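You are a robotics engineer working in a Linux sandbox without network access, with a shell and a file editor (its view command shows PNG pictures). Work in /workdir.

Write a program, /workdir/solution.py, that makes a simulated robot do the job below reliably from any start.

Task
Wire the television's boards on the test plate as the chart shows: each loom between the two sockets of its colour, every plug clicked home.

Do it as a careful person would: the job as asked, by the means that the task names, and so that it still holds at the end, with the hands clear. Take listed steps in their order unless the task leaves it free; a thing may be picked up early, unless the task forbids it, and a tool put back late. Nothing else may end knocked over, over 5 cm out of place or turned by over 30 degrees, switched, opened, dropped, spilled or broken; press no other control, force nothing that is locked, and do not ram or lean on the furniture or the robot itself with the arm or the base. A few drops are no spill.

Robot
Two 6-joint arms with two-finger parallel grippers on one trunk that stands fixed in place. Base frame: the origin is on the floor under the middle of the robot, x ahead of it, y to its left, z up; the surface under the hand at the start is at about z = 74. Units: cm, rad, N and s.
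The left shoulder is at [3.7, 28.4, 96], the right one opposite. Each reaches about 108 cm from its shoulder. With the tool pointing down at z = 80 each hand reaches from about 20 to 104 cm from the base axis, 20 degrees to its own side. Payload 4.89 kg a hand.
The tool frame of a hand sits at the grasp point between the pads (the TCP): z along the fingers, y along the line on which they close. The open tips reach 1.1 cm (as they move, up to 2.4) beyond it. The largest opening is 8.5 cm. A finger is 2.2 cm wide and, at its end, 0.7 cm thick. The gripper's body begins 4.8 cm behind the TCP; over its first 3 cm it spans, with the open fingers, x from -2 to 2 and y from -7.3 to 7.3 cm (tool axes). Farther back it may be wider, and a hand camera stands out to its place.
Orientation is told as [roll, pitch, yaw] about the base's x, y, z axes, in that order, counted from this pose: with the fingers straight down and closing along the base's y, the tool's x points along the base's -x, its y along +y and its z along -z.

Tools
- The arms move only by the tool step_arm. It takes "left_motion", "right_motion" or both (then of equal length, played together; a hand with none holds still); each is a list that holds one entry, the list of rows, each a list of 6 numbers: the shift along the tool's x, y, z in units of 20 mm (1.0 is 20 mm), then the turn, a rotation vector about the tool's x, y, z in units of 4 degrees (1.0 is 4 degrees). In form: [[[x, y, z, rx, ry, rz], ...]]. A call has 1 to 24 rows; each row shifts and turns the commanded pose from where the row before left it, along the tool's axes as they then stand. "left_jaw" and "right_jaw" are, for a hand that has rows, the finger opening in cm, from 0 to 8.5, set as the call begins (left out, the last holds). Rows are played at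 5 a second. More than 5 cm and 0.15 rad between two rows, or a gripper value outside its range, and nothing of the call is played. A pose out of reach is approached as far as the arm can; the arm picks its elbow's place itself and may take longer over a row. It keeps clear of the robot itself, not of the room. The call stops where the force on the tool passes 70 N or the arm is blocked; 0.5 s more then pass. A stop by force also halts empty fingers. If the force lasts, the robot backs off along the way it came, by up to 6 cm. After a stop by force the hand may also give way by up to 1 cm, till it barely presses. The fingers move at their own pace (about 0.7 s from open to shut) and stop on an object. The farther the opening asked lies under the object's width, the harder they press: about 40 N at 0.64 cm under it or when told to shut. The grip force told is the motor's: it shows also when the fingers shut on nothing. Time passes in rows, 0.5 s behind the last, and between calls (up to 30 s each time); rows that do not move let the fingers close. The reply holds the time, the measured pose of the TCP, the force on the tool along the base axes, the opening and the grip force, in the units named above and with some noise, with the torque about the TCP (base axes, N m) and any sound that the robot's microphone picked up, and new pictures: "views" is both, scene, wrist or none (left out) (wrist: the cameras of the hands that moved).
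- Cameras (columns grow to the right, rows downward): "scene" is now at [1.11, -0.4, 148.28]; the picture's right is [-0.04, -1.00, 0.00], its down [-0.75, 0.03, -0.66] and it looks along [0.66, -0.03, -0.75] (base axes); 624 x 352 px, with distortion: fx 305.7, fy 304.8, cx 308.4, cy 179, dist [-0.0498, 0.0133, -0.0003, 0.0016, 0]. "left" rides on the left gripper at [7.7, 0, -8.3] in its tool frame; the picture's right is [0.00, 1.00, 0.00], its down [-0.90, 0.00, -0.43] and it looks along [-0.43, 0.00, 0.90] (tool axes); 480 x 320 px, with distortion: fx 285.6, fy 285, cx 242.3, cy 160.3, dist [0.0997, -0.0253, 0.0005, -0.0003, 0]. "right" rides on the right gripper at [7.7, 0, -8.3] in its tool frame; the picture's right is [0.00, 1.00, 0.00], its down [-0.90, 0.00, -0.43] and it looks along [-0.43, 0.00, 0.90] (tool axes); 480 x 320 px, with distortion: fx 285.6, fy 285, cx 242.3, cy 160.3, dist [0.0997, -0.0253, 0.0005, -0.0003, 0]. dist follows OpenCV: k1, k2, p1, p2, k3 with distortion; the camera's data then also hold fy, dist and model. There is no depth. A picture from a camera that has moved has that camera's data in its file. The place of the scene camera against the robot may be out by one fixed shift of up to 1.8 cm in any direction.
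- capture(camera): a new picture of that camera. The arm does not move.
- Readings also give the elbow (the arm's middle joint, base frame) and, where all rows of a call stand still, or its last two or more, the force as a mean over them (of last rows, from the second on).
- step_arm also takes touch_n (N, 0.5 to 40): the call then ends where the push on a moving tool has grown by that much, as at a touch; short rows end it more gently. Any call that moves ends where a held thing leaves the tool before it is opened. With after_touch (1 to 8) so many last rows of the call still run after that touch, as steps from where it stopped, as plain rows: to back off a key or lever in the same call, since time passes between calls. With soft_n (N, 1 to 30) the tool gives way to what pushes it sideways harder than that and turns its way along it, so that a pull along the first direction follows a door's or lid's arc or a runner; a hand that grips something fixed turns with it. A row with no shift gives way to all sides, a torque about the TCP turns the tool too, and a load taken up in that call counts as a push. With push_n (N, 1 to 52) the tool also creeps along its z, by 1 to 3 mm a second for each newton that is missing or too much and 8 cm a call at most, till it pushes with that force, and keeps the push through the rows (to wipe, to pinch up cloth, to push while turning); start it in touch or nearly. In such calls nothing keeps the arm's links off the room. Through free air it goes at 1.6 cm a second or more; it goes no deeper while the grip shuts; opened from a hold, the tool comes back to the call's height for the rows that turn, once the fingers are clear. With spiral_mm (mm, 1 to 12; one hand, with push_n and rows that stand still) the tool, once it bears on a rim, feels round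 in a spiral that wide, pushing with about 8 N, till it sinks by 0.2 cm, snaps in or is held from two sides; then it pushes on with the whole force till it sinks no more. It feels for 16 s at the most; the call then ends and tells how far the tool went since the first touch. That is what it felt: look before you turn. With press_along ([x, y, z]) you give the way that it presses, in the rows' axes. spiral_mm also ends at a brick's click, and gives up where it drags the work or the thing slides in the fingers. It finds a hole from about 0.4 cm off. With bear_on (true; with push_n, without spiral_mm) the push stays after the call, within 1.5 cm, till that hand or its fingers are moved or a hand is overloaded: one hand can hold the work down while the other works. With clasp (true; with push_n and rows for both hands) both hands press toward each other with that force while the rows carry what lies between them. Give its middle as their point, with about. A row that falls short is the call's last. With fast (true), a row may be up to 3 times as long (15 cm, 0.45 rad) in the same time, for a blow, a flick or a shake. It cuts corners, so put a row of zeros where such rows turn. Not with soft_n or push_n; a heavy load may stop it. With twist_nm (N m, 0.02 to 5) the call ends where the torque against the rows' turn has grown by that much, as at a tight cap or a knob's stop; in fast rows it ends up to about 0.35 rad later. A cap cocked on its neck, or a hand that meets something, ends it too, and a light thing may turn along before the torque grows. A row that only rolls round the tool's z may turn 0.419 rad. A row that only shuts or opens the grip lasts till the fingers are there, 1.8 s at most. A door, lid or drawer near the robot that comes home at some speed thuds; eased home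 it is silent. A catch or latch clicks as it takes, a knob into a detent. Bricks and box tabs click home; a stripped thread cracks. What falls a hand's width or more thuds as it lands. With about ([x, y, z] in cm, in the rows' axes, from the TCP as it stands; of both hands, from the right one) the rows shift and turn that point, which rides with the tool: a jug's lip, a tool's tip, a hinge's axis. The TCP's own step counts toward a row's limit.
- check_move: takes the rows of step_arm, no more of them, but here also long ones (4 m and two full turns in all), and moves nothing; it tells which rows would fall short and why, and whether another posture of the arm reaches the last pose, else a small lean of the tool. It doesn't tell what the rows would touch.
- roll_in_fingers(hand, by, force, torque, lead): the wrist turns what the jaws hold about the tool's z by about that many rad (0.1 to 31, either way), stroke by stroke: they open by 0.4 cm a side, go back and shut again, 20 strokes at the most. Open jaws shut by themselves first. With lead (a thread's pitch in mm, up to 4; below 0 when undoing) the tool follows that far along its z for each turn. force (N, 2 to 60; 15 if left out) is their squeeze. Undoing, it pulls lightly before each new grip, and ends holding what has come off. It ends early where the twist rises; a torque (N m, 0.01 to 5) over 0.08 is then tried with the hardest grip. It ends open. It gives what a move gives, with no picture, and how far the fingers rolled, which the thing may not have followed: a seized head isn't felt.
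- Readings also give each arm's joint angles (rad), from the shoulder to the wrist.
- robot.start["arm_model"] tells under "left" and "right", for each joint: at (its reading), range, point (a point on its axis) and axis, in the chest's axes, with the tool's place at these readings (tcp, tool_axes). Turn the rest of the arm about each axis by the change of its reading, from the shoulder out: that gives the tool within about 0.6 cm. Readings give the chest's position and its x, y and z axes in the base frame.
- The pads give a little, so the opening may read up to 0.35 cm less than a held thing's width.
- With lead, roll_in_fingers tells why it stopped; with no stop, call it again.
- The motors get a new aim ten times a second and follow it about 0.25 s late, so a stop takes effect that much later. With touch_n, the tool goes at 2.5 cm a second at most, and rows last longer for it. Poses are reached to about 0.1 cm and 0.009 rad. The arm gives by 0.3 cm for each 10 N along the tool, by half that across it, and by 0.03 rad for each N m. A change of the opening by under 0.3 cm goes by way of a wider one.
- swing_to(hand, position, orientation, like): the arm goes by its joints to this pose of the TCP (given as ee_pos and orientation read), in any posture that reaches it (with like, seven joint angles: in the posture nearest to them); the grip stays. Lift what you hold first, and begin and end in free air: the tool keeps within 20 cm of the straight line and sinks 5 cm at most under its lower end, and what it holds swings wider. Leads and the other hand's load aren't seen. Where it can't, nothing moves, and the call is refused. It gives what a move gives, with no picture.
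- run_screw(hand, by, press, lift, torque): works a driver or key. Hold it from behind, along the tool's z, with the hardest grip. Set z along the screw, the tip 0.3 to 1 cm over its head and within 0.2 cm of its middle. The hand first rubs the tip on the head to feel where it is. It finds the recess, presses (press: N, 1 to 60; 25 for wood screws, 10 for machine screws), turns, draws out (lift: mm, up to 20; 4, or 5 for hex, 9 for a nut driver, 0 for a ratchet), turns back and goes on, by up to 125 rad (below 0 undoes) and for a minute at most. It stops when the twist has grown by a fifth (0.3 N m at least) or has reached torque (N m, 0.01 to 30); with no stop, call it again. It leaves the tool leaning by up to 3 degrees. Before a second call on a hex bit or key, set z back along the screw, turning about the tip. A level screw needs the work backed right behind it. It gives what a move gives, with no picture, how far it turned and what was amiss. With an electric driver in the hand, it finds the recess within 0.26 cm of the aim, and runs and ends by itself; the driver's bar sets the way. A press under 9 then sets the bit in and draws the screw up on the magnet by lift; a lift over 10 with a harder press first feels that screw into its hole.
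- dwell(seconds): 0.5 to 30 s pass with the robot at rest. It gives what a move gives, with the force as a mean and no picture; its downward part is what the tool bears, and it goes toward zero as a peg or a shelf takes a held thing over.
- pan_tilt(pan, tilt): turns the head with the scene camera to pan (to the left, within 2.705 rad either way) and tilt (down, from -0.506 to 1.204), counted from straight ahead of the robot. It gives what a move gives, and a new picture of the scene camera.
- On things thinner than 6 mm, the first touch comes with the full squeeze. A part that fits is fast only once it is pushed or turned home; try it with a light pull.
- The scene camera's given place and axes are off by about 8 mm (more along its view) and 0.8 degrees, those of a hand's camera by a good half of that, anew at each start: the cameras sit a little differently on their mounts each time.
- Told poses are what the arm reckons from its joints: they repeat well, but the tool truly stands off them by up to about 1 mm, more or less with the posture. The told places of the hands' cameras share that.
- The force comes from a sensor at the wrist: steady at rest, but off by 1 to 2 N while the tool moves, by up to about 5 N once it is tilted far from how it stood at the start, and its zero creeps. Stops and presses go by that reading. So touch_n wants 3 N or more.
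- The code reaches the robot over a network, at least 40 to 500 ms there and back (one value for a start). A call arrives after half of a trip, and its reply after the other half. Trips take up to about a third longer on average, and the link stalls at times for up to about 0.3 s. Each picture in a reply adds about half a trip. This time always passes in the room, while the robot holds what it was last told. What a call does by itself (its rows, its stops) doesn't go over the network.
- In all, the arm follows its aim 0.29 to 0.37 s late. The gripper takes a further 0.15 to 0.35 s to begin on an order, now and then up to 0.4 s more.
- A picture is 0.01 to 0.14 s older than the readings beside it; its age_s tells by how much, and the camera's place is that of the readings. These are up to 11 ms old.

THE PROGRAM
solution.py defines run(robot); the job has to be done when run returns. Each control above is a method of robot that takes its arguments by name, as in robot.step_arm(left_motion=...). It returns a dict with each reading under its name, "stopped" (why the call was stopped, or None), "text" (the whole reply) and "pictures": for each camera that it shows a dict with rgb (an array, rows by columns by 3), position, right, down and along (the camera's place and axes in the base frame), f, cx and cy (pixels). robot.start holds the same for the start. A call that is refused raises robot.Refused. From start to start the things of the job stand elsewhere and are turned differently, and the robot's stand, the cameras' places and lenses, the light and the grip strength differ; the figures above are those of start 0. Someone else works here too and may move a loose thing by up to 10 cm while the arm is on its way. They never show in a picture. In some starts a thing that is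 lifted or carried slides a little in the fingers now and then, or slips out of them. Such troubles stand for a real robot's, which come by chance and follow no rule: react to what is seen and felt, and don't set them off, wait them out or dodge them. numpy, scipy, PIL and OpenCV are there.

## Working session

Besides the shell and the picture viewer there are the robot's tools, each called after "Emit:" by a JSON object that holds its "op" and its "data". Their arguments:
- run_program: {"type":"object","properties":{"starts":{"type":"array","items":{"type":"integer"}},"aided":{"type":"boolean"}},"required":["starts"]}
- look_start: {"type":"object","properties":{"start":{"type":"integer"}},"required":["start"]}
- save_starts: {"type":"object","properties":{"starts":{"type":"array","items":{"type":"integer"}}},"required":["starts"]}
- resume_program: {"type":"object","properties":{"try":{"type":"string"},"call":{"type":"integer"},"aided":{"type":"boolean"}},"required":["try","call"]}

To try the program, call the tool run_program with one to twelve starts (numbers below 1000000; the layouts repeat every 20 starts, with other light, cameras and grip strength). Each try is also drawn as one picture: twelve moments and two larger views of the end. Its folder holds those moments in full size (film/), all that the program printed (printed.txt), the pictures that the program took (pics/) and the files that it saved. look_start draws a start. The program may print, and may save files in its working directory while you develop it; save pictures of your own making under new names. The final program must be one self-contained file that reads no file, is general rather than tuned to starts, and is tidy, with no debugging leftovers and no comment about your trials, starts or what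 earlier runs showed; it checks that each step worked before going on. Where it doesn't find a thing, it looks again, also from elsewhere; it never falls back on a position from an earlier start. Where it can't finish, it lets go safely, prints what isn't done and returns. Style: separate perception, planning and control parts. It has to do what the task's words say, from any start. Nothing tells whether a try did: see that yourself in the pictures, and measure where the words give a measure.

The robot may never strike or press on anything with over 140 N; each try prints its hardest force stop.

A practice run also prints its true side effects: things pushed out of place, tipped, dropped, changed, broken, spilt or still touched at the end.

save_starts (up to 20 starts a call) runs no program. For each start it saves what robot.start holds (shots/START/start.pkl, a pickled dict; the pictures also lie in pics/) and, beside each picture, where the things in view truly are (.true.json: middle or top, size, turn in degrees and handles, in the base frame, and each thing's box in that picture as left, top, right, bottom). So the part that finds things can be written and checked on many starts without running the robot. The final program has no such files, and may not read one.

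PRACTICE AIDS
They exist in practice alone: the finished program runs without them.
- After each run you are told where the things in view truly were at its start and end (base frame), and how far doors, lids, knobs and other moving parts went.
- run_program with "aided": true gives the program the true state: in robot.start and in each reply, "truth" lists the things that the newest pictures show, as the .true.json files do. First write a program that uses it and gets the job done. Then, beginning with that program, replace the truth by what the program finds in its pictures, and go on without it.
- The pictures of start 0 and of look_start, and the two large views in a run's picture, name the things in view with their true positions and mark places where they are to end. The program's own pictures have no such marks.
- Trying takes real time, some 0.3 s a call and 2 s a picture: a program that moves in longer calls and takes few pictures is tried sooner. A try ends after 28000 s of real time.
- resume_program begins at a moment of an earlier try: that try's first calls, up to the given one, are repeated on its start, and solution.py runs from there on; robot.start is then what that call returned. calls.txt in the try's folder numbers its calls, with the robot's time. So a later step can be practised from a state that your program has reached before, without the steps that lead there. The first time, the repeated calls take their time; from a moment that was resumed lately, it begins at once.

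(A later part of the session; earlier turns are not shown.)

```bash
cd /workdir; cat src/e_plan.py
```

```text
# =============================================================================================
# PLANNING
# =============================================================================================

TOOL_DOWN = np.diag([-1.0, 1.0, -1.0])
CAMERA_AT = np.array([7.7, 0.0, -8.3])
CAMERA_ALONG = unit([-0.43, 0.0, 0.90])
OTHER_FACE = Pose(np.zeros(3), turn(math.pi * Z))  # a plug is the same from both faces
WIDE_OPEN = 8.5
RUN_UP = 7.0        # the straight way to a grasp, along the fingers
HOVER = 2.5         # a held plug waits this high over its seat
TRAVEL_HEIGHT = 24.0

# Where a loom's second plug can be stood, from its first socket and along the plate's axes.
STANDS = {"blue": ((0, 8.5),), "green": ((0.3, -8.0),), "orange": ((0, -8.8),),
          "yellow": ((0, 8.5), (0, -8.0)), "red": ((0, -9.0),)}
# Seen from a plug that is held tongue-down, its twin hangs this far aside and below.
HANG_ASIDE, HANG_BELOW = 4.0, 13.6


def tool_axes(yaw, lean):
    """Tool axes with the fingers pointing down and, by `lean`, towards the heading `yaw` (degrees)."""
    return turn(math.radians(yaw) * Z) @ turn(-math.radians(lean) * Y) @ TOOL_DOWN


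def camera_pose(target, distance, axes):
    """The tool pose with these axes from which the hand camera looks at `target`."""
    return Pose(np.asarray(target, float) - axes @ (CAMERA_ALONG * distance + CAMERA_AT), axes)


def between(start, end, step=3.0, angle=0.12):
    """Evenly spaced poses from one pose (left out) to another."""
    distance, spin = start.gap(end)
    count = max(1, math.ceil(distance / step), math.ceil(spin / angle))
    return [start.towards(end, (k + 1) / count) for k in range(count)]


def along(poses, step=3.0, angle=0.25):
    return poses[:1] + [pose for a, b in zip(poses, poses[1:]) for pose in between(a, b, step, angle)]


def backed(tool, by=RUN_UP):
    return tool.shifted(-by * tool.R[:, 2])


def at_height(pose, z):
    return pose.shifted((z - pose.p[2]) * Z)


def finger_reach(opening):
    """How far the fingertips stand beyond the TCP."""
    return 2.44 - 1.32 * ((opening - 1.5) / 7) ** 2


@functools.lru_cache(maxsize=None)
def hand_shape(opening):
    """The hand as balls in the tool frame, one a row: x, y, z, radius."""
    tip, gap = finger_reach(opening), opening / 2
    balls = [(0, 0, z, 3.9) for z in (-9, -12.5, -16, -19)] + [(0, 0, -23.8, 4.6)]
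    balls += [(8.0, 0, -9.5, 2.1), (5.0, 0, -10, 1.2), (-5.0, 0, -8.5, 2.2)]  # the camera, its stalk, the block opposite
    for sign in (-1, 1):
        balls += [(0, sign * (gap + 1.5), -3.8, 2), (0, sign * 4.9, -6.5, 2)]
        for back, x, y in itertools.product((0, 0.4, 0.9, 1.6, 2.6), np.linspace(-1.1, 1.1, 5), (0, 0.4, 0.8)):
            balls.append((x, sign * (gap + y), tip - back, 0))
        for back, x in itertools.product((0.55, 1.0, 1.5, 2.1, 2.8, 3.5, 4.3, 5.1), (-0.9, 0, 0.9)):
            out = np.interp(back, (0.55, 1.8, 3.4, 5.1), (1.45, 1.8, 2.4, 3.1))
            balls.append((x, sign * (gap + out), tip - back, 0))
    return np.array(balls)


def box_in(frame, low, high):
    low, high = np.array(low, float), np.array(high, float)
    return Pose(frame.apply((low + high) / 2), frame.R), (high - low) / 2


def plug_box(colour, plug):
    half = PLUG_WIDTH[colour] / 2
    return box_in(plug, (-PLUG_HALF_THICK, -half, PLUG_BACK), (PLUG_HALF_THICK, half, PLUG_TIP))


def lead_between(first, second, sway=np.zeros(3)):
    """Points along the curve that a lead takes between its two plugs."""
    ends = [plug.apply(PLUG_BACK * Z) for plug in (first, second)]
    pull = 0.72 * math.sqrt(max(LEAD_LENGTH ** 2 - np.sum((ends[0] - ends[1]) ** 2), 0)) - 0.4 * np.linalg.norm(sway)
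    bends = [end - pull * plug.R[:, 2] + sway for end, plug in zip(ends, (first, second))]
    t = np.linspace(0, 1, 30)[:, None]
    return (1 - t) ** 3 * ends[0] + 3 * (1 - t) * t * ((1 - t) * bends[0] + t * bends[1]) + t ** 3 * ends[1]


def seat_pose(plate, colour, k):
    """Where a plug is when it is home in a socket."""
    return plate @ Pose(np.array(SOCKETS[colour][k]) + PLUG_FRONT * Z, plug_axes(-Z, -X))


def stand_pose(plate, colour, stand):
    """Where a loom's second plug is when it stands on its tongue."""
    x, y = np.add(SOCKETS[colour][0][:2], stand)
    ground = max([top for x0, x1, y0, y1, top in PLATE_PARTS if x0 < x < x1 and y0 < y < y1], default=0)
    return plate @ Pose(np.array([x, y, ground + PLUG_TIP]), plug_axes(-Z, -X))


def fixed_boxes(plate, chart):
    """The plate with all that stands on it, and the chart (or the strip where it may be)."""
    boxes = [box_in(plate, (x0, y0, -1), (x1, y1, top)) for x0, x1, y0, y1, top in PLATE_PARTS]
    for colour, _, mouth in all_sockets():
        half = np.array([SOCKET_HALF_THICK, PLUG_WIDTH[colour] / 2 + SOCKET_WALL, 0])
        boxes.append(box_in(plate, mouth - half - 2 * Z, mouth + half))
    foot = plate @ (chart or plate_pose(PLATE_HALF[0] + 3, 0, 0, 0))
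    half = CHART_HALF_WIDTH + (1 if chart else 12)
    boxes.append(box_in(foot.nudged([0, 0, 0, 0, CHART_LEAN, 0]), (-0.8, -half, -1), (14, half, CHART_LENGTH + 2)))
    return boxes


class Room:
    """What the hand keeps off: the table, boxes and lying leads, and arched leads, which give way."""

    def __init__(self, table, boxes, leads=(), arches=()):
        self.table, self.boxes, self.leads, self.arches = table, list(boxes), list(leads), list(arches)
        self.middles, self.axes, self.halves = map(np.array, zip(*((f.p, f.R, half) for f, half in self.boxes)))
        self.lead_tree, self.arch_tree = (cKDTree(np.vstack([[0, 0, -999], *lines])) for lines in (leads, arches))

    def plus(self, boxes=(), leads=(), arches=()):
        return Room(self.table, self.boxes + list(boxes), self.leads + list(leads), self.arches + list(arches))

    def box_gap(self, points):
        """Each point's distance from the nearest box; below zero inside one."""
        over = abs(np.einsum("nbi,bij->nbj", points[:, None] - self.middles, self.axes)) - self.halves
        return (np.linalg.norm(np.maximum(over, 0), axis=-1) + np.minimum(over.max(-1), 0)).min(1)

    def gap(self, tools, opening):
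        """The hand's least distance from firm things.  The table is well known and may be neared."""
        shape = hand_shape(opening)
        points = np.vstack([tool.apply(shape[:, :3]) for tool in tools])
        gaps = np.min([self.box_gap(points), points[:, 2] - self.table + 0.4,
                       self.lead_tree.query(points)[0] - LEAD_RADIUS], axis=0)
        return float(np.min(gaps - np.tile(shape[:, 3], len(tools))))

    def arch_gaps(self, tools, opening):
        shape = hand_shape(opening)
        return np.array([np.min(self.arch_tree.query(tool.apply(shape[:, :3]))[0] - shape[:, 3]) for tool in tools])

    def brush(self, tools, opening):
        """How much the hand comes among the arches on its way through these poses."""
        return float(np.maximum(1.5 - self.arch_gaps(tools, opening), 0).sum())

    def free(self, tools, opening, margin):
        return self.arch_gaps(tools, opening).min() > margin and self.gap(tools, opening) > margin

    def way_out(self, tool, opening):
        """Waypoints that draw the hand back, first sideways where it stands in an arch."""
        def trouble(way):
            tools = along([tool] + way, 1.5)[2:]
            return self.brush(tools, opening) + 0.05 * len(tools) + 5 * max(0.5 - self.gap(tools, opening), 0)

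        clear, far = backed(tool, 3.5), backed(tool, RUN_UP + 2)
        return min(([clear, clear.nudged([0, aside, 0, 0, 0, 0]), far.nudged([0, aside, 0, 0, 0, 0])]
                    for aside in (0, -5, 5)), key=trouble)

    def route(self, start, goal, opening):
        """Waypoints for an empty hand: straight where that is free, else over the top."""
        if self.free(along([start, goal]), opening, 2.0):
            return [goal]
        top = self.table + TRAVEL_HEIGHT
        return [at_height(start, max(start.p[2], top)), at_height(goal, max(goal.p[2], top)), goal]


@dataclass(frozen=True)
class Grasp:
    """The tool in the plug's frame, the width between the shut pads, and the play at each open one."""
    hold: Pose
    width: float
    play: float
    cost: float

    @property
    def jaw(self):
        return round(self.width + 2 * self.play, 2)


def slanted(tip, slant, width):
    """A hold across the plug's y, the fingers slanted by `slant` from its face towards its tongue."""
    sin, cos = math.sin(slant), math.cos(slant)
    axes = np.array([[sin, 0, -cos], [0, 1, 0], [cos, 0, sin]])
    return Pose(np.array(tip) - finger_reach(width) * axes[:, 2], axes)


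@functools.lru_cache(maxsize=None)
def side_grasps(colour):
    """Grasps by a plug's narrow sides that leave the pads clear of the socket, the best first."""
    width, grasps = PLUG_WIDTH[colour], []
    side = np.array(list(itertools.product(np.linspace(-0.45, 0.45, 10), [0], np.linspace(-1.3, 0.6, 20))))
    for degrees, spare, out in itertools.product((48, 55, 62, 70), (0.4, 0.6, 0.85, 1.1), (0.25, 0.4, 0.48, 0.6)):
        slant = math.radians(degrees)
        hold = slanted((out, 0, PLUG_FRONT - spare - (SOCKET_HALF_THICK - out) / math.tan(slant)), slant, width)
        on_pad = hold.local(side)
        covered = np.mean((abs(on_pad[:, 0]) < 1.1) & (on_pad[:, 2] < finger_reach(width)))
        for play in (0.65, 0.5, 0.35):
            cost = 0.7 * (0.6 - covered) + 0.008 * abs(degrees - 55) + (0.65 - play) ** 2 * 1.5
            grasps.append(Grasp(hold, width, play, cost))
    return sorted(grasps, key=lambda grasp: grasp.cost)


@functools.lru_cache(maxsize=None)
def lead_grasps():
    """Pinches of the lead right behind the plug, the best first."""
    grasps = []
    for degrees, spin, play in itertools.product((0, 25, 50), range(-80, 91, 20), (0.55, 0.35)):
        slant = math.radians(degrees)
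        hold = slanted((-0.4, 0, PLUG_BACK - 0.3 - 1.1 * math.cos(slant)), slant, 2 * LEAD_RADIUS)
        hold = Pose(np.zeros(3), turn(math.radians(spin) * Z)) @ hold
        grasps.append(Grasp(hold, 2 * LEAD_RADIUS, play, 0.001 * (degrees + abs(spin)) + 0.5 * (0.55 - play)))
    return sorted(grasps, key=lambda grasp: grasp.cost)


def best_grasp(room, plug, goal, grasps):
    """The grasp with the best balance of room and firmness, both at `plug` and at `goal`; or None."""
    enough, best = 0.45, (-math.inf, None)
    for grasp in grasps:
        if enough - grasp.cost <= best[0]:
            break
        tool = plug @ grasp.hold
        gap = room.gap([tool], grasp.jaw)
        if gap > 0 and min(gap, enough) - grasp.cost > best[0]:
            gap = min(gap, room.gap([goal @ grasp.hold] + [backed(tool, by) for by in (1, 3, RUN_UP)], grasp.jaw))
            if gap > 0 and min(gap, enough) - grasp.cost > best[0]:
                best = (min(gap, enough) - grasp.cost, grasp)
    return best[1]


def faces(plug, like):
    """The plug's two equal poses, the one whose face is nearer to `like`'s first."""
    return sorted((plug, plug @ OTHER_FACE), key=lambda pose: pose.gap(like)[1])


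def face_up(plug):
    return plug if plug.R[2, 0] > 0 else plug @ OTHER_FACE


def lead_plug(plugs, stand):
    """A lying loom's plugs, first the one that, stood up, has its twin on the side of the stand."""
    first, second = map(face_up, plugs)
    aside = first.local(second.p)[1] - second.local(first.p)[1]
    return (first, second) if aside * stand[1] > 0 else (second, first)


def lies_ready(plug, twin, table):
    """Whether a loom lies flat on the table in a U, its plugs side by side."""
    _, aside, ahead = plug.local(twin.p)
    return (min(plug.R[2, 0], twin.R[2, 0]) > 0.85 and max(plug.p[2], twin.p[2]) < table + 1.3
            and plug.R[:, 2] @ twin.R[:, 2] > 0.6 and 2.5 < abs(aside) < 9 and abs(ahead) < 3.5)


def stand_up(plug, twin, swing):
    """Plug poses that raise a lying loom's U upright, close to the table, and lift it.

    The U also swings about the twin, by `swing` degrees, so that the wrist comes towards the robot.
    """
    heading = unit(plug.R[:, 2] * [1, 1, 0])
    spin = turn(math.copysign(math.radians(swing), heading[1]) * Z)
    upright = Pose(twin.p + spin @ (plug.p - twin.p) + 2.5 * Z, spin @ plug_axes(-Z, heading))
    return [plug.shifted(1.5 * Z), upright, upright.shifted(16 * Z)]


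def pick_plans(room, colour, plug, twin, seat, margin=0.5):
    """Ways to take a lying loom and stand it up, as (grasp, plug poses), the plainest first."""
    grasp = best_grasp(room.plus([plug_box(colour, twin)]), plug, seat, side_grasps(colour))
    for swing in (0, 15, 30, 45, 60) if grasp else ():
        rise = stand_up(plug, twin, swing)
        tools = along([pose @ grasp.hold for pose in rise])
        if room.free(tools, grasp.width, 0.3) and room.free(tools[4:], grasp.width, margin):
            yield grasp, rise


def carry_routes(room, start, seat, stand, grasp):
    """Plug poses from a lifted loom to over its first socket, setting the twin on its stand; the best first."""
    side = math.copysign(1, stand[1])
    over = seat.shifted(seat.R @ [-stand[0], stand[1] - side * HANG_ASIDE, 0])
    landing = [over.shifted(16 * Z), over.shifted(3.5 * Z), seat.shifted(HOVER * Z)]
    hanging = np.array([[0, side * 4.7, below] for below in np.linspace(0, HANG_BELOW + PLUG_TIP, 6)])
    routes = []
    for height, inwards in itertools.product((23, 28, 34), (0, 7, 14)):
        top = room.table + height
        route = [start, at_height(start.shifted(-inwards * X), top), at_height(over, top)]
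        poses = along(route)
        points = np.vstack([pose.apply(hanging) for pose in poses])
        gap = min(room.box_gap(points).min(), room.arch_tree.query(points)[0].min() - 2,
                  room.gap([pose @ grasp.hold for pose in poses], grasp.width))
        routes.append((0.02 * (height + inwards) - min(gap, 3.0), route[1:] + landing))
    return [route for _, route in sorted(routes, key=lambda entry: entry[0])]


def fetch_route(room, plug, seat, grasp):
    """Plug poses from where a loom's second plug stands to over its socket."""
    def trouble(route):
        poses = along(route, 1.5)
        tools = [pose @ grasp.hold for pose in poses]
        gap = min(room.gap(tools, grasp.width), room.box_gap(np.array([pose.apply(PLUG_TIP * Z) for pose in poses])).min())
        return room.brush(tools, grasp.width) + 0.05 * len(poses) + 10 * max(0.8 - gap, 0)

    routes = []
    for rise, back, share in itertools.product((0.5, 3, 6), (0, 2), (0, 0.6, 1)):
        top = max(seat.p[2] + HOVER, plug.p[2] + 1.5) + rise
        corner = seat.shifted(seat.R @ [back, share * seat.local(plug.p)[1], 0])
        routes.append([at_height(plug, top), at_height(corner, top), seat.shifted(HOVER * Z)])
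    return min(routes, key=trouble)


def lying_places(room, plate, colour, plug, twin, stand):
    """Pairs of poses beside the plate to which a loom's plugs can be moved for picking; the nearest first."""
    aside = math.copysign(PLUG_WIDTH[colour] + 3.2, stand[1])
    side = math.copysign(1, plate.local(plug.p + twin.p - plate.p)[1])
    pairs = []
    for x, y, heading in itertools.product(np.arange(-26, 21, 1.5), np.arange(22, 37, 1.5), range(45, 136, 15)):
        tongue = turn(-side * math.radians(heading) * Z) @ X
        first = plate @ Pose(np.array([x, side * y, PLUG_HALF_THICK]), plug_axes(tongue, Z))
        pairs.append((first, first.shifted(aside * first.R[:, 1])))
    if lies_ready(plug, plug.shifted(aside * plug.R[:, 1]), room.table):
        pairs.append((plug, plug.shifted(aside * plug.R[:, 1])))
    if lies_ready(twin, twin.shifted(aside * twin.R[:, 1]), room.table):
        pairs.append((twin.shifted(-aside * twin.R[:, 1]), twin))

    def effort(pair):
        return sum(np.linalg.norm(new.p - old.p) + 5 * np.linalg.norm(new.R[:, 2] - old.R[:, 2])
                   for new, old in zip(pair, (plug, twin)))

    for first, second in sorted(pairs, key=effort):
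        middles = np.array([first.p, second.p])
        if (room.box_gap(middles).min() > 3.0 and room.lead_tree.query(middles)[0].min() > 3.0
                and room.box_gap(lead_between(first, second)).min() > 0.8):
            plan = next(pick_plans(room, colour, first, second, seat_pose(plate, colour, 0), 1.5), None)
            if plan:
                yield (first, second), plan


def viewpoints(room, target, opening):
    """Free tool poses that show `target`: low and near ones first, each well apart from the one before."""
    options = []
    for yaw, (distance, lean) in itertools.product(range(-75, 76, 15), ((23, 30), (28, 20), (33, 5))):
        pose = camera_pose(target, distance, tool_axes(yaw, lean))
        if room.free([pose], opening, 1.5):
            options.append((0.1 * distance + 0.015 * abs(abs(yaw) - 25), pose))
    taken = []
    while options:
        def worth(option):
            sight = option[1].R @ CAMERA_ALONG
            apart = min((math.acos(min(1.0, sight @ other.R @ CAMERA_ALONG)) for other in taken), default=0)
            return 4 * min(apart, 0.8) - option[0]

        taken.append(options.pop(max(range(len(options)), key=lambda k: worth(options[k])))[1])
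        yield taken[-1]
```

```bash
cd /workdir; cat src/a_head.py src/f_arm.py dev.py
```

```text
"""Wire the television's boards: five looms, ten plugs, each clicked into a socket of its colour.

The plugs lie flat and the sockets face up, so a plug is taken by its narrow sides with the
hand leaning over its lead, turned tongue-down and pressed home.  The loom's other plug is
stood on its tongue on the way, and is then fetched from there.

Parts: the workpieces' shapes, PERCEPTION, PLANNING, CONTROL, THE JOB.  Units: cm, rad, N.
"""
import contextlib
import functools
import itertools
import math
from dataclasses import dataclass

import cv2
import numpy as np
from scipy.optimize import least_squares
from scipy.spatial import cKDTree
from scipy.spatial.transform import Rotation

X, Y, Z = np.eye(3)
HANDS = ("left", "right")
TABLE_Z = 74.0

# The test plate in its own frame: origin on the table under its middle, axes as on the chart.
PLATE_HALF = (11.8, 19.0)
BOARD_Z = 1.45
GREEN_BOARDS = ((-11.0, -0.6, -18.3, 2.1), (1.3, 7.0, -4.5, 3.4), (0.9, 9.9, -18.5, -13.7))
BROWN_BOARDS = ((-11.0, 4.9, 4.8, 18.2), (1.8, 7.1, -12.1, -6.1))
# The plate itself and what stands on it, as x from, x to, y from, y to, top.
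PLATE_PARTS = (
    (-PLATE_HALF[0], PLATE_HALF[0], -PLATE_HALF[1], PLATE_HALF[1], 0.5),
    *((*board, BOARD_Z) for board in GREEN_BOARDS + BROWN_BOARDS),
    (8.1, 10.5, -4.2, 18.2, BOARD_Z), (8.9, 10.0, -2.0, 9.2, 1.8),              # backlight strip, its lamps
    (-3.0, -1.0, -13.2, -9.9, 2.25), (-8.3, -6.0, -6.6, -4.3, 1.6),             # tuner can, processor
    (1.6, 3.9, 13.0, 17.0, 3.2), (-4.1, -0.8, 12.9, 16.4, 3.5),                 # heat sink, transformer
    (-8.2, -6.2, 14.5, 16.5, 3.9), (-8.3, -7.3, 12.5, 13.5, 2.6), (-3.7, -2.7, 8.6, 11.1, 2.6),  # capacitors
    (7.6, 11.2, -12.7, -6.1, 2.1), (7.9, 9.2, -18.2, -14.4, 2.4),               # loudspeaker, keys
)
# Middles of the socket mouths.  The looms are wired in this order.
SOCKETS = {
    "blue": ((5.0, -0.5, 2.67), (-2.5, -5.5, 2.67)),
    "green": ((5.5, -9.0, 2.67), (-7.5, -10.5, 2.67)),
    "orange": ((4.5, -16.0, 2.67), (-5.0, -15.8, 2.67)),
    "yellow": ((9.4, 14.0, 2.67), (1.2, 8.0, 2.67)),
    "red": ((-7.5, 8.0, 2.67), (-7.5, -0.5, 2.67)),
}
SOCKET_HALF_THICK, SOCKET_WALL = 0.7, 0.2

# The chart leans back from its foot.
CHART_HALF_WIDTH, CHART_LENGTH, CHART_LEAN = 21.0, 29.7, math.radians(25)

# A plug in its own frame: x out of its broad face, y across its width, z towards the tongue.
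PLUG_WIDTH = {"orange": 2.1, "green": 1.5, "blue": 2.8, "yellow": 1.8, "red": 2.4}
PLUG_HALF_THICK = 0.5
PLUG_BACK, PLUG_FRONT, PLUG_TIP = -1.35, 0.65, 1.35
LEAD_RADIUS, LEAD_LENGTH = 0.2, 26.0


def unit(v):
    v = np.asarray(v, float)
    return v / np.linalg.norm(v)


def turn(rotvec):
    return Rotation.from_rotvec(rotvec).as_matrix()


def rotvec_of(matrix):
    return Rotation.from_matrix(matrix).as_rotvec()


@dataclass(frozen=True)
class Pose:
    """A frame: its origin p and the matrix R whose columns are its axes."""
    p: np.ndarray
    R: np.ndarray

    def __matmul__(self, other):
        return Pose(self.p + self.R @ other.p, self.R @ other.R)

    def inverse(self):
        return Pose(-self.R.T @ self.p, self.R.T)

    def apply(self, points):
        return np.asarray(points, float) @ self.R.T + self.p

    def local(self, points):
        return (np.asarray(points, float) - self.p) @ self.R

    def shifted(self, by):
        return Pose(self.p + by, self.R)

    def nudged(self, twist):
        """Shifted by twist[:3] and turned by twist[3:], both in its own axes."""
        return self @ Pose(np.asarray(twist[:3], float), turn(twist[3:]))

    def towards(self, other, share):
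        spin = turn(share * rotvec_of(self.R.T @ other.R))
        return Pose(self.p + share * (other.p - self.p), self.R @ spin)

    def gap(self, other):
        """Distance and angle to another pose."""
        return (float(np.linalg.norm(other.p - self.p)),
                float(np.linalg.norm(rotvec_of(self.R.T @ other.R))))




# =============================================================================================
# CONTROL
# =============================================================================================

class Trouble(Exception):
    """A step did not work."""


def rows_from(start, poses):
    """The rows of step_arm that lead from `start` through the poses."""
    steps = (a.inverse() @ b for a, b in zip([start] + poses, poses))
    return [[float(v) for v in (*step.p / 2, *np.degrees(rotvec_of(step.R)) / 4)] for step in steps]


class Arm:
    """One arm.  It keeps its commanded pose and, to be able to go back, the trail of earlier ones."""

    def __init__(self, robot, hand, readings):
        self.robot, self.hand, self.readings = robot, hand, readings
        self.side = 1 if hand == "left" else -1
        self.aim, self.jaw, self.trail = self.pose, WIDE_OPEN, []
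        self.heard = []

    @property
    def pose(self):
        spin = Rotation.from_euler("xyz", self.readings[self.hand + "_orientation"]).as_matrix()
        return Pose(np.array(self.readings[self.hand + "_ee_pos"], float), spin @ TOOL_DOWN)

    @property
    def force(self):
        return np.array(self.readings[self.hand + "_wrist_force"], float)

    @property
    def opening(self):
        return self.readings[self.hand + "_grip_width"]

    def reaches(self, poses):
        """Whether the arm can go through these poses, in straight lines from where it is."""
        try:
            reply = self.robot.check_move(**{self.hand + "_motion": [rows_from(self.aim, list(poses))]})
        except self.robot.Refused:
            return False
        return "short" not in reply["text"]

    def play(self, poses, jaw=None, rest=0, **feel):
        """Play poses, one a row, then `rest` still rows.  Returns why it stopped early, or None."""
        poses = list(poses)
        poses += [poses[-1] if poses else self.aim] * rest
        for first in range(0, len(poses), 24):
            part = poses[first:first + 24]
            order = {self.hand + "_motion": [rows_from(self.aim, part)], **feel}
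            if jaw is not None:
                order[self.hand + "_jaw"] = self.jaw = float(jaw)
            try:
                reply = self.robot.step_arm(**order)
            except self.robot.Refused as refusal:
                raise Trouble(f"the {self.hand} arm refused a move: {refusal}")
            self.readings.update(reply)
            self.heard += [line for line in reply["text"].splitlines() if "heard" in line]
            stopped = reply["stopped"] or ("out of reach" if "out of reach" in reply["text"] else None)
            self.aim = self.pose if stopped or "push_n" in feel else part[-1]
            if stopped:
                return stopped
        return None

    def go(self, waypoints, step=3.0, angle=0.12, **options):
        """Straight from waypoint to waypoint; anything that stops the arm is Trouble."""
        poses = [self.aim]
        for waypoint in waypoints:
            poses += between(poses[-1], waypoint, step, angle)
        stopped = self.play(poses[1:], **options)
        if stopped:
            self.trail += poses[:1 + min(range(len(poses)), key=lambda k: sum(poses[k].gap(self.aim)))]
            raise Trouble(f"the {self.hand} arm was stopped: {stopped}")
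        self.trail += poses[:-1]

    def retrace(self):
        """Back along the trail."""
        trail, self.trail = self.trail[::-1], []
        self.go(trail, step=2.0)
        self.trail = []

    def set_jaw(self, jaw):
        self.play([], jaw=jaw, rest=6)

    def press_down(self, spiral_mm):
        """Feel for the hole under the held thing and press it in.  Returns whether it clicked."""
        before = len(self.heard)
        self.play([], rest=5, push_n=22, spiral_mm=spiral_mm, press_along=[float(v) for v in self.aim.R.T @ -Z])
        return any("snap" in sound or "click" in sound for sound in self.heard[before:])

    def picture(self):
        return self.robot.capture(camera=self.hand)["pictures"][self.hand]


# ---------------------------------------------------------------- development wrapper
import pickle, time as _time, traceback
np.set_printoptions(formatter={'float':lambda x:('%.2f'%x).replace('-0.00','0').replace('0.00','0')},linewidth=200)
LOG=open('log.txt','w')
def log(*a): print(*a,file=LOG,flush=True)
class Spy:
    def __init__(s,robot):
        s.robot=robot; s.start=robot.start; s.Refused=robot.Refused; s.truth=robot.start.get('truth'); s.n=0; s.tag=''; s.job=None
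    def __getattr__(s,name):
        f=getattr(s.robot,name)
        def g(**kw):
            r=f(**kw); s.n+=1
            if r.get('truth'): s.truth=r['truth']
            if name=='step_arm':
                ex=[l for l in r['text'].split('\n') if not l.startswith(('left_','right_','chest','head pan','time','left joints','right joints'))]
                ex=[e for e in ex if not e.startswith(('the left tool went','the right tool went','heard: snap')) and 'it sank and bears' not in e]
                if ex: log('      [%d]'%s.n,[e[:220] for e in ex])
            if name=='check_move' and 'short' in r['text']: log('      [%d] check:'%s.n,r['text'][:160].replace('\n',' '))
            for c,p in (r.get('pictures') or {}).items():
                q=dict(p); q['tag']=s.tag; q['cam']=c; q['truth']=r.get('truth'); j=s.job; b=j and j.bench
                if b: q.update(plate=(b.plate.p,b.plate.R),mount=dict(b.survey.mount),chart=b.chart and (b.chart.p,b.chart.R),home=set(b.home),sway=dict(b.sway),loose={k:(v.p,v.R) for k,v in b.loose.items()},tool=c in j.arms and (j.arms[c].pose.p,j.arms[c].pose.R))
                pickle.dump(q,open('p%03d_%s.pkl'%(s.n,s.tag),'wb'))
            return r
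        return g
    def things(s,pre):
        t=s.truth or []
        t=t['things'] if isinstance(t,dict) else t
        return [x for x in t if x['name'].startswith(pre)]
SPY=None
def show(v):
    if isinstance(v,Pose):
        P=SPY.job.bench.plate if SPY.job.bench else Pose(np.zeros(3),np.eye(3))
        return 'P(%s a%s n%s)'%(P.local(v.p),P.R.T@v.R[:,2],P.R.T@v.R[:,0])
    if isinstance(v,Grasp): return 'G(slant%.0f at%s play%.2f c%.2f)'%(np.degrees(np.arcsin(np.clip(v.hold.R[2,2],-1,1))),v.hold.apply([0,0,finger_reach(v.width)]),v.play,v.cost)
    if isinstance(v,Arm): return v.hand
    if isinstance(v,(list,tuple)): return '['+' '.join(show(x) for x in v[:4])+']'
    if isinstance(v,float): return '%.2f'%v
    if isinstance(v,(str,int,bool,type(None))): return str(v)
    if isinstance(v,np.ndarray) and v.size<7: return str(v)
    return '.'
class T(tuple):
    def __new__(c,*a): return tuple.__new__(c,a)
    def __repr__(s): return '%s y%.0f t%.0f'%s
def tell(c):
    P=SPY.job.bench.plate
    return [T(P.local(x['centre']),x['yaw'],x['tilt']) for x in SPY.things(c+' plug')]
def wrap(cls,name,tag=True,ret=True,args=True):
    f=getattr(cls,name)
    def g(self,*a,**k):
        old=SPY.tag; c=[x for x in a if isinstance(x,str)]
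        if tag: SPY.tag=(c[0][0]+'_' if c else '')+name
        if args: log('[%d] %s'%(SPY.n,name),*[show(x) for x in a])
        try: r=f(self,*a,**k)
        except Trouble as t: log('   TROUBLE in',name,t); raise
        finally: SPY.tag=old
        if ret and r is not None: log('   %s ->'%name,show(r))
        if name in('look_closely','search') and SPY.truth: log('   truth',tell(c[0]))
        if name=='close_on': log('   opening %.2f off'%a[0].opening,a[0].pose.p-(a[1]@a[2].hold).p)
        if name=='find_bench': log('   plate',(b:=self.bench).plate.p,np.degrees(rotvec_of(b.plate.R)[2]).round(2),'chart',b.chart and b.chart.p,'rms %.2f'%np.sqrt(np.mean(b.survey.residual**2)),[len(x[2]) for x in b.survey.sightings])
        return r
    setattr(cls,name,g)
for _n in 'find_bench look_closely search close_on plug_in shift_plug lay_ready first_plug second_plug recover inspect'.split():
    if hasattr(Job,_n): wrap(Job,_n)
wrap(Job,'look_over',args=False)
_pf=Job.plan_first
def _plan_first(self,arm,c,plug,twin,stand):
    r=_pf(self,arm,c,plug,twin,stand); log('   plan_first',show(plug),'twin',plug.local(twin.p),stand,r and 'swing %.0f top %.0f'%(np.degrees(np.arccos(np.clip(plug.R[:,2]@(r[1][1]@r[0].hold.inverse()).R[:,0],-1,1))),r[2][0].p[2]-76)); return r
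Job.plan_first=_plan_first
_his=height_in_socket
def height_in_socket(m,v,seat):
    r=_his(m,v,seat); log('   height',m.colour,SPY.job.bench.plate.local(seat.p)[:2],'%.2f %.2f'%r) if r[0]>0.12 or r[1]<0.5 or r[0]<-0.12 else 0; return r

_pd=Arm.press_down
def _press(self,*a):
    p=self.pose.p; r=_pd(self,*a); log('   press',a,r,'went',self.pose.p-p,'force',self.force,'opening %.2f'%self.opening); return r
Arm.press_down=_press
_rf=PlugModel.refine
def _refine(self,views,pose,spread,*a,**k):
    r=_rf(self,views,pose,spread,*a,**k)
    if traceback.extract_stack()[-2].name not in('search','find_anyhow'):
        d=pose.inverse()@r[0]; log('   refine %.2f by'%r[1],d.p,np.degrees(rotvec_of(d.R)).round(0),show(r[0]),'truth',[t for t in tell(self.colour) if np.linalg.norm(t[0]-SPY.job.bench.plate.local(r[0].p))<2][:1])
    return r
PlugModel.refine=_refine
_init=Job.__init__
def _jinit(self,robot): _init(self,robot); SPY.job=self
Job.__init__=_jinit
_run=run
def run(robot):
    global SPY
    SPY=Spy(robot); t=_time.time()
    try: _run(SPY)
    finally: log('real time %.0f s'%(_time.time()-t))
```

```bash
cd /workdir; cat src/c_plug.py; ls runs/021_start18 runs/021_start18/film | head -120 | tr '\n' ' '
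```

```text
# Hue (degrees), its tolerance and the least saturation of each loom's plastic.
LOOM_TINT = {"orange": (21.5, 7, 0.52), "green": (131, 19, 0.38), "blue": (220, 10, 0.47),
             "yellow": (52, 12, 0.46), "red": (2, 10, 0.48)}


def cues(view, colour):
    """Two images: how like body, tongue and boot each pixel is, and the picture smoothed."""
    if colour not in view.cues:
        smooth = cv2.GaussianBlur(view.rgb, (0, 0), 0.6) / 255
        hue, saturation, value = np.moveaxis(cv2.cvtColor(smooth, cv2.COLOR_RGB2HSV), -1, 0)
        own_hue, tolerance, least = LOOM_TINT[colour]
        off_hue = abs((hue - own_hue + 180) % 360 - 180)
        body = step_up(3 - 3 * off_hue / tolerance) * step_up((saturation - least) / 0.08) * step_up(value * 20 - 3)
        tongue = step_up((0.27 - saturation) / 0.1) * np.clip(value / 0.7, 0, 1)
        boot = step_up((0.38 - value) / 0.1) * (1 - body * 0.7)
        view.cues[colour] = (np.dstack([body, tongue, boot]).astype(np.float32), np.sqrt(smooth))
    return view.cues[colour]


def box_outline(low, high, counts, beyond=-9.0):
    """Points on a box's edges: place, way of the edge, the two faces' normals, length stood for."""
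    rows = []
    for k, count in enumerate(counts):
        i, j = (k + 1) % 3, (k + 2) % 3
        for si, sj, n in itertools.product((-1, 1), (-1, 1), range(count)):
            point = (low + high) / 2
            point[i] += si * (high[i] - low[i]) / 2
            point[j] += sj * (high[j] - low[j]) / 2
            point[k] = low[k] + (n + 0.5) / count * (high[k] - low[k])
            if point[2] > beyond + 0.01:
                rows.append((point, np.eye(3)[k], si * np.eye(3)[i], sj * np.eye(3)[j], (high - low)[k] / count))
    return [np.array(column, np.float32) for column in zip(*rows)]


def box_skin(low, high, counts):
    """Points on a box's four long faces: place, normal, area stood for."""
    rows = []
    for k, sign in itertools.product((0, 1), (-1, 1)):
        i = 1 - k
        for m, n in itertools.product(range(counts[i]), range(counts[2])):
            point = (low + high) / 2
            point[k] += sign * (high[k] - low[k]) / 2
            point[i] = low[i] + (m + 0.5) / counts[i] * (high[i] - low[i])
            point[2] = low[2] + (n + 0.5) / counts[2] * (high[2] - low[2])
            rows.append((point, sign * np.eye(3)[k], (high - low)[[i, 2]].prod() / counts[i] / counts[2]))
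    return [np.array(column, np.float32) for column in zip(*rows)]


def distinct_fits(fits):
    """The best of (pose, score) pairs at each place, the best first."""
    kept = []
    for pose, score in sorted(fits, key=lambda fit: -fit[1]):
        if all(np.linalg.norm(pose.p - other.p) > 1.3 for other, _ in kept):
            kept.append((pose, score))
    return kept


class PlugModel:
    """Scores many poses of one colour's plug at once against pictures."""

    def __init__(self, colour):
        self.colour, self.half = colour, PLUG_WIDTH[colour] / 2
        body = (np.array([-PLUG_HALF_THICK, -self.half, PLUG_BACK]), np.array([PLUG_HALF_THICK, self.half, PLUG_FRONT]))
        tongue = (np.array([-0.3, 0.17 - self.half, PLUG_FRONT]), np.array([0.3, self.half - 0.17, PLUG_TIP]))
        self.body_outline, self.body_skin = box_outline(*body, (2, 4, 4)), box_skin(*body, (2, 4, 4))
        self.tongue_outline, self.tongue_skin = box_outline(*tongue, (1, 3, 1), PLUG_FRONT), box_skin(*tongue, (1, 3, 2))
        self.fine_outlines = (box_outline(*body, (3, 8, 8)), box_outline(*tongue, (1, 5, 2), PLUG_FRONT))
        self.lead = np.outer([-1.55, -2.0, -2.5, -3.0, -3.6], Z).astype(np.float32)
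        self.axis = np.array([[0, 0, -0.9], [0, 0, 0.2], [0, 0.7 * self.half, -0.35], [0, -0.7 * self.half, -0.35],
                              [0, 0, 1.1], [0, 0, -1.6], [0, 0, -2.3]], np.float32)

    def unhidden(self, points, eye, end):
        """Whether points beyond the body's end face at z = `end` show past the body."""
        way = eye - points
        share = (end - points[..., 2]) / np.where(abs(way[..., 2]) < 1e-4, 1e-4, way[..., 2])
        cross = points[..., :2] + share[..., None] * way[..., :2]
        return (share < 0) | (abs(cross[..., 0]) > PLUG_HALF_THICK) | (abs(cross[..., 1]) > self.half)

    def glance(self, views, p, R):
        """A quick, rough score."""
        total = 0
        for view in views:
            seen = sample(cues(view, self.colour)[0], view.project(p[:, None] + self.axis @ R.transpose(0, 2, 1)))
            total = total + (0.5 * seen[:, :4, 0].mean(1) + 0.25 * (seen[:, 4, 1] - seen[:, 4, 0])
                             + 0.1 * seen[:, 5, 2] + 0.15 * seen[:, 6, 0])
        return total / len(views)

    def score(self, views, p, R, slack=0.0):
        """From 0 to about 0.8; edges may be off by `slack`."""
        return np.mean([self.score_in(view, p, R, slack) for view in views], axis=0)

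    def score_in(self, view, p, R, slack):
        likeness, smooth = cues(view, self.colour)
        eye = np.einsum("nji,nj->ni", R, view.pose.p - p)[:, None].astype(np.float32)
        sight = eye / np.linalg.norm(eye, axis=-1, keepdims=True)
        reach = max(slack, 1.3 / view.scale_at(p.mean(0)))

        def pixels(points):
            return view.project(p[:, None] + points @ R.transpose(0, 2, 1))

        def contrast(a, b):
            change = np.linalg.norm(sample(smooth, a) - sample(smooth, b), axis=-1)
            return change / (change + 0.1)

        def mean(values, weights, doubt=1e-3):
            return ((values * weights).sum(1) + 0.3 * doubt) / (weights.sum(1) + doubt)

        def outline(points, way, first, second, length):
            out = np.cross(way, eye - points)
            weights = length * np.linalg.norm(np.cross(way, sight), axis=-1)
            weights *= (((eye - points) * first).sum(-1) > 0) ^ (((eye - points) * second).sum(-1) > 0)
            out *= (np.sign((out * (first + second)).sum(-1)) / (np.linalg.norm(out, axis=-1) + 1e-6))[..., None]
            return pixels(points - reach * out), pixels(points + reach * out), weights

        def skin(points, normal, area):
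            return sample(likeness, pixels(points)), area * np.maximum((normal * sight).sum(-1), 0)

        inner, outer, weights = outline(*self.body_outline)
        inside, outside = sample(likeness, inner)[..., 0], sample(likeness, outer)[..., 0]
        edge = mean((0.3 + 0.7 * inside) * contrast(inner, outer) * (1 - 0.35 * outside), weights)
        seen, weights = skin(*self.body_skin)
        body = mean(seen[..., 0], weights)
        inner, outer, weights = outline(*self.tongue_outline)
        weights *= self.unhidden(self.tongue_outline[0], eye, PLUG_FRONT)
        tongue_edge = mean(contrast(inner, outer) * (1 - sample(likeness, inner)[..., 0]), weights, 0.3)
        seen, weights = skin(*self.tongue_skin)
        tongue = mean(0.7 * seen[..., 1] + 0.3 - seen[..., 0] * 0.6,
                      weights * self.unhidden(self.tongue_skin[0], eye, PLUG_FRONT), 0.1)
        across = np.cross(Z, sight)
        across *= (0.25 + reach * 1.5) / (np.linalg.norm(across, axis=-1, keepdims=True) + 1e-6)
        middle = pixels(self.lead)
        seen = sample(likeness, middle)
        ridge = np.minimum(*(contrast(middle, pixels(self.lead + s * across)) for s in (-1, 1)))
        shown = self.unhidden(self.lead, eye, PLUG_BACK) * np.array([1, 1, 1, 0.7, 0.4])
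        boot = mean(seen[:, :1, 2], shown[:, :1], 0.1)
        lead = mean((seen[..., 0] * (0.3 + ridge))[:, 1:], shown[:, 1:], 0.3)
        return 0.42 * edge + 0.18 * body + 0.14 * tongue + 0.08 * tongue_edge + 0.05 * boot + 0.13 * lead

    def refine(self, views, pose, spread, rounds=9, count=120):
        """The best pose near a given one, and its score; `spread` is the doubt of each twist part."""
        spread = np.asarray(spread, float)
        dice = np.random.default_rng(0)
        twists, centre, cover = np.zeros((1, 6)), np.zeros(6), np.diag(spread ** 2)
        for k in range(rounds):
            twists = np.vstack([twists, dice.multivariate_normal(centre, cover, count * (3 if k == 0 else 1))])
            slack = min(0.25, math.sqrt(np.trace(cover[:3, :3]) / 3))
            scores = self.score(views, pose.apply(twists[:, :3]), pose.R @ turn(twists[:, 3:]), slack)
            scores -= 0.002 * np.sum((twists / np.maximum(spread, 1e-6)) ** 2, axis=1)
            twists = twists[np.argsort(-scores)[:count // 8]]
            cover = 0.35 * cover + 0.8 * np.cov(twists.T)
            centre = twists[:count // 16].mean(0)
        best = pose.nudged(centre)
        return self.polish(views, best, spread), float(self.score(views, best.p[None], best.R[None])[0])

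    def outline_from(self, eye):
        """Points on the outline as seen from `eye`, their outward ways and which cue lies inside."""
        rows = []
        for cue, (points, way, first, second, _) in enumerate(self.fine_outlines):
            shown = (((eye - points) * first).sum(-1) > 0) ^ (((eye - points) * second).sum(-1) > 0)
            if cue == 1:
                shown &= self.unhidden(points, eye, PLUG_FRONT)
            out = np.cross(way, eye - points)
            out *= (np.sign((out * (first + second)).sum(-1)) / np.linalg.norm(out, axis=-1))[:, None]
            rows.append((points[shown], out[shown], np.full(shown.sum(), cue)))
        lead = np.outer(np.linspace(-1.9, -3.1, 4), Z)
        lead = lead[self.unhidden(lead, eye, PLUG_BACK)]
        for sign in (-1, 1):
            out = np.tile(sign * unit(np.cross(Z, eye)), (len(lead), 1))
            rows.append((lead + LEAD_RADIUS * out, out, np.zeros(len(lead), int)))
        return [np.concatenate(column) for column in zip(*rows)]

    def edges_seen(self, view, pose):
        """Outline points, with the pixel at which each edge really shows and the edge's normal there."""
        likeness, smooth = cues(view, self.colour)
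        points, out, cue = self.outline_from(pose.local(view.pose.p))
        at = view.project(pose.apply(points))
        normal = view.project(pose.apply(points + 0.05 * out)) - at
        normal /= np.linalg.norm(normal, axis=-1, keepdims=True) + 1e-9
        steps = np.arange(-5, 5.01, 0.5)
        line = at[:, None] + steps[:, None] * normal[:, None]
        tones, within = sample(smooth, line) ** 2, sample(likeness, line)[np.arange(len(cue)), :-8, cue]
        change, steps = np.linalg.norm(tones[:, 6:-2] - tones[:, 2:-6], axis=-1), steps[4:-4]
        merit = change * (0.1 + within) * np.exp(-(steps / 3) ** 2)
        weights = change ** 3 * (abs(steps - steps[np.argmax(merit, axis=1)][:, None]) < 1.6) + 1e-12
        offset = (weights * steps).sum(1) / weights.sum(1)
        good = (merit.max(1) > 0.03) & view.shows(at, 5)
        return points[good], (at + offset[:, None] * normal)[good], normal[good]

    def polish(self, views, pose, spread):
        """A good fit drawn onto the edges that the pictures show."""
        spread = np.asarray(spread, float)
        amounts = np.zeros(6)
        for _ in range(3):
            edges = [self.edges_seen(view, pose.nudged(amounts * spread)) for view in views]

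            def misfit(x):
                at = pose.nudged(x * spread)
                return np.concatenate([x] + [((view.project(at.apply(points)) - pixels) * normals).sum(1) / 0.5
                                             for view, (points, pixels, normals) in zip(views, edges)])

            amounts = least_squares(misfit, amounts, loss="cauchy", max_nfev=8).x
        return pose.nudged(amounts * spread)

    def search(self, views, p, R, spread, most):
        """Up to `most` distinct fits, the best first, grown from the most promising of many poses."""
        keep = np.argsort(-self.glance(views, p, R))[:2000]
        p, R = p[keep], R[keep]
        scores = self.score(views, p, R, 0.25)
        fits = []
        while len(fits) < most and len(p) and scores.max() > 0.3:
            k = np.argmax(scores)
            fits.append(self.refine(views, Pose(p[k], R[k]), spread))
            scores[(np.linalg.norm(p - p[k], axis=1) < 1.0) & (R[:, :, 2] @ R[k, :, 2] > 0.7)] = 0
        return distinct_fits(fits)

    def clearest(self, views, plug):
        """The views but for the one that shows the plug worst."""
        return sorted(views, key=lambda view: -self.score([view], plug.p[None], plug.R[None], 0.15)[0])[:-1]

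    def solid(self, views, points):
        """The points that lie within a patch of the plug's colour in every view."""
        for view in views:
            if len(points):
                width = max(1, round(0.6 * view.scale_at(points.mean(0))))
                patch = cv2.blur(cues(view, self.colour)[0][..., 0], (width, width))
                points = points[sample(patch, view.project(points)) > 0.6]
        return points


def plug_axes(tongue, face):
    return np.column_stack([face, np.cross(tongue, face), tongue])


# The doubt of a plug's pose, along and about its own axes, where a fit begins.
LYING_SPREAD = (0, 0.2, 0.2, 0.12, 0, 0)
FREE_SPREAD = (0.25, 0.25, 0.25, 0.2, 0.2, 0.25)
NEAR_SPREAD = (0.12, 0.12, 0.12, 0.1, 0.1, 0.15)
HELD_SPREAD = (0.005, 0.08, 0.3, 0.08, 0.002, 0.01)
SURE_FIT, FAIR_FIT = 0.55, 0.49


@dataclass(frozen=True)
class Loom:
    """A loom that is not plugged in: its two plugs, points along its lead, and how well it was seen."""
    plugs: tuple
    lead: np.ndarray
    merit: float


def find_lying(model, views, points):
    """Fits of plugs that lie flat with their middles near any of the given points."""
    points = model.solid(views, points)
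    if not len(points):
        return []
    axes = turn(np.outer(np.radians(np.arange(0, 360, 15)), Z)) @ plug_axes(X, Z)
    return model.search(views, np.repeat(points, len(axes), 0), np.tile(axes, (len(points), 1, 1)), LYING_SPREAD, 6)


def find_anyhow(model, views, points, is_free):
    """Fits of plugs that stand, lean or lie, the best first; one of three or more views may miss a plug.

    `points` are the places to try; `is_free` tells which places can hold a plug's middle.
    """
    dice, fits = np.random.default_rng(0), []
    for pair in itertools.combinations(views, 2):
        places = model.solid(pair, points)
        places = places[is_free(places)] if len(places) else places
        if not len(places):
            continue
        axes = Rotation.from_quat(dice.normal(size=(min(150000, 600 * len(places)), 4))).as_matrix()
        axes = axes[axes[:, 2, 2] < 0.25]
        for plug, score in model.search(pair, places[dice.integers(len(places), size=len(axes))], axes, FREE_SPREAD, 8):
            if len(views) > 2 and score > 0.45:
                plug, score = model.refine(model.clearest(views, plug), plug, NEAR_SPREAD)
            if score > 0.45 and plug.R[2, 2] < 0.45 and is_free(plug.p[None])[0]:
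                fits.append((plug, score))
    return distinct_fits(fits)


def height_in_socket(model, view, seat):
    """How far above `seat` the plug in a socket stands, and how well it shows there."""
    heights = np.arange(-0.2, 1.1, 0.05)
    scores = model.score([view], seat.p + np.outer(heights, Z), np.tile(seat.R, (len(heights), 1, 1)), 0.1)
    return float(heights[np.argmax(scores)]), float(scores.max())


def trace_lead(view, colour, plug):
    """Points along the half of a lying loom's lead that begins at this plug."""
    step, turns = 0.6, np.radians(np.arange(-24, 25, 4))
    tint = colourness(cv2.GaussianBlur(view.rgb, (0, 0), 0.8), colour)
    tint = (tint * (0.5 + 0.5 * cv2.dilate(cues(view, colour)[0][..., 0], np.ones((3, 3))))).astype(np.float32)
    start = plug.apply([0, 0, PLUG_BACK - 0.3])
    paths = np.array([[[start[0], start[1], plug.p[2] - PLUG_HALF_THICK + LEAD_RADIUS]]])
    headings, merits = np.array([math.atan2(-plug.R[1, 2], -plug.R[0, 2])]), np.zeros(1)
    for _ in range(round(LEAD_LENGTH / 2 / step)):
        ahead = headings[:, None] + turns
        ends = paths[:, -1:] + step * np.stack([np.cos(ahead), np.sin(ahead), 0 * ahead], -1)
        gains = merits[:, None] + sample(tint, view.project(ends)) - 60 * turns ** 2
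        path, bend = np.unravel_index(np.argsort(-gains, axis=None)[:150], gains.shape)
        paths = np.concatenate([paths[path], ends[path, bend][:, None]], axis=1)
        headings, merits = ahead[path, bend], gains[path, bend]
    return paths[0]




def find_loom(model, view, points):
    """The loom that lies flat with its plugs near the given points, or None."""
    fits = [(plug, score, trace_lead(view, model.colour, plug))
            for plug, score in find_lying(model, [view], points)[:4] if score > 0.45]
    looms = []
    for (first, score_1, half_1), (second, score_2, half_2) in itertools.combinations(fits, 2):
        apart = np.linalg.norm(half_1[-3:, None] - half_2[-3:], axis=-1).min()
        merit = (score_1 + score_2) / 2 - 0.015 * min(apart, 6)
        if merit > FAIR_FIT and np.linalg.norm(first.p - second.p) < LEAD_LENGTH + 4:
            looms.append(Loom((first, second), np.vstack([half_1, half_2]), merit))
    return max(looms, key=lambda loom: loom.merit, default=None)
runs/021_start18: calls.txt film film.png log.txt p003_find_bench.pkl p005_find_bench.pkl p007_find_bench.pkl p009_find_bench.pkl p011_find_bench.pkl p014_find_bench.pkl p016_find_bench.pkl p018_find_bench.pkl p020_find_bench.pkl p022_look_over.pkl p034_look_over.pkl p038_b_first_plug.pkl p049_b_plug_in.pkl p056_b_look_closely.pkl p059_b_look_closely.pkl p063_b_look_closely.pkl p066_b_look_closely.pkl p070_b_look_closely.pkl p073_b_look_closely.pkl p077_b_look_closely.pkl p080_b_look_closely.pkl p083_look_over.pkl p087_g_first_plug.pkl p098_g_plug_in.pkl p105_g_look_closely.pkl p108_g_look_closely.pkl p111_g_second_plug.pkl p118_g_plug_in.pkl p124_look_over.pkl p127_look_over.pkl p130_look_over.pkl p133_look_over.pkl p136_look_over.pkl p139_look_over.pkl p143_look_over.pkl p147_y_first_plug.pkl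 p158_y_plug_in.pkl p165_y_look_closely.pkl p168_y_look_closely.pkl p171_y_second_plug.pkl p178_y_plug_in.pkl p184_look_over.pkl p188_r_first_plug.pkl p199_r_plug_in.pkl p206_r_look_closely.pkl p209_r_look_closely.pkl p212_r_second_plug.pkl p219_r_plug_in.pkl p226_inspect.pkl p229_inspect.pkl p233_inspect.pkl p236_inspect.pkl pics printed.txt solution.py  runs/021_start18/film: 00_0s.png 01_21s.png 02_45s.png 03_70s.png 04_96s.png 05_127s.png 06_161s.png 07_205s.png 08_260s.png 09_327s.png 10_406s.png 11_501s.png 
```

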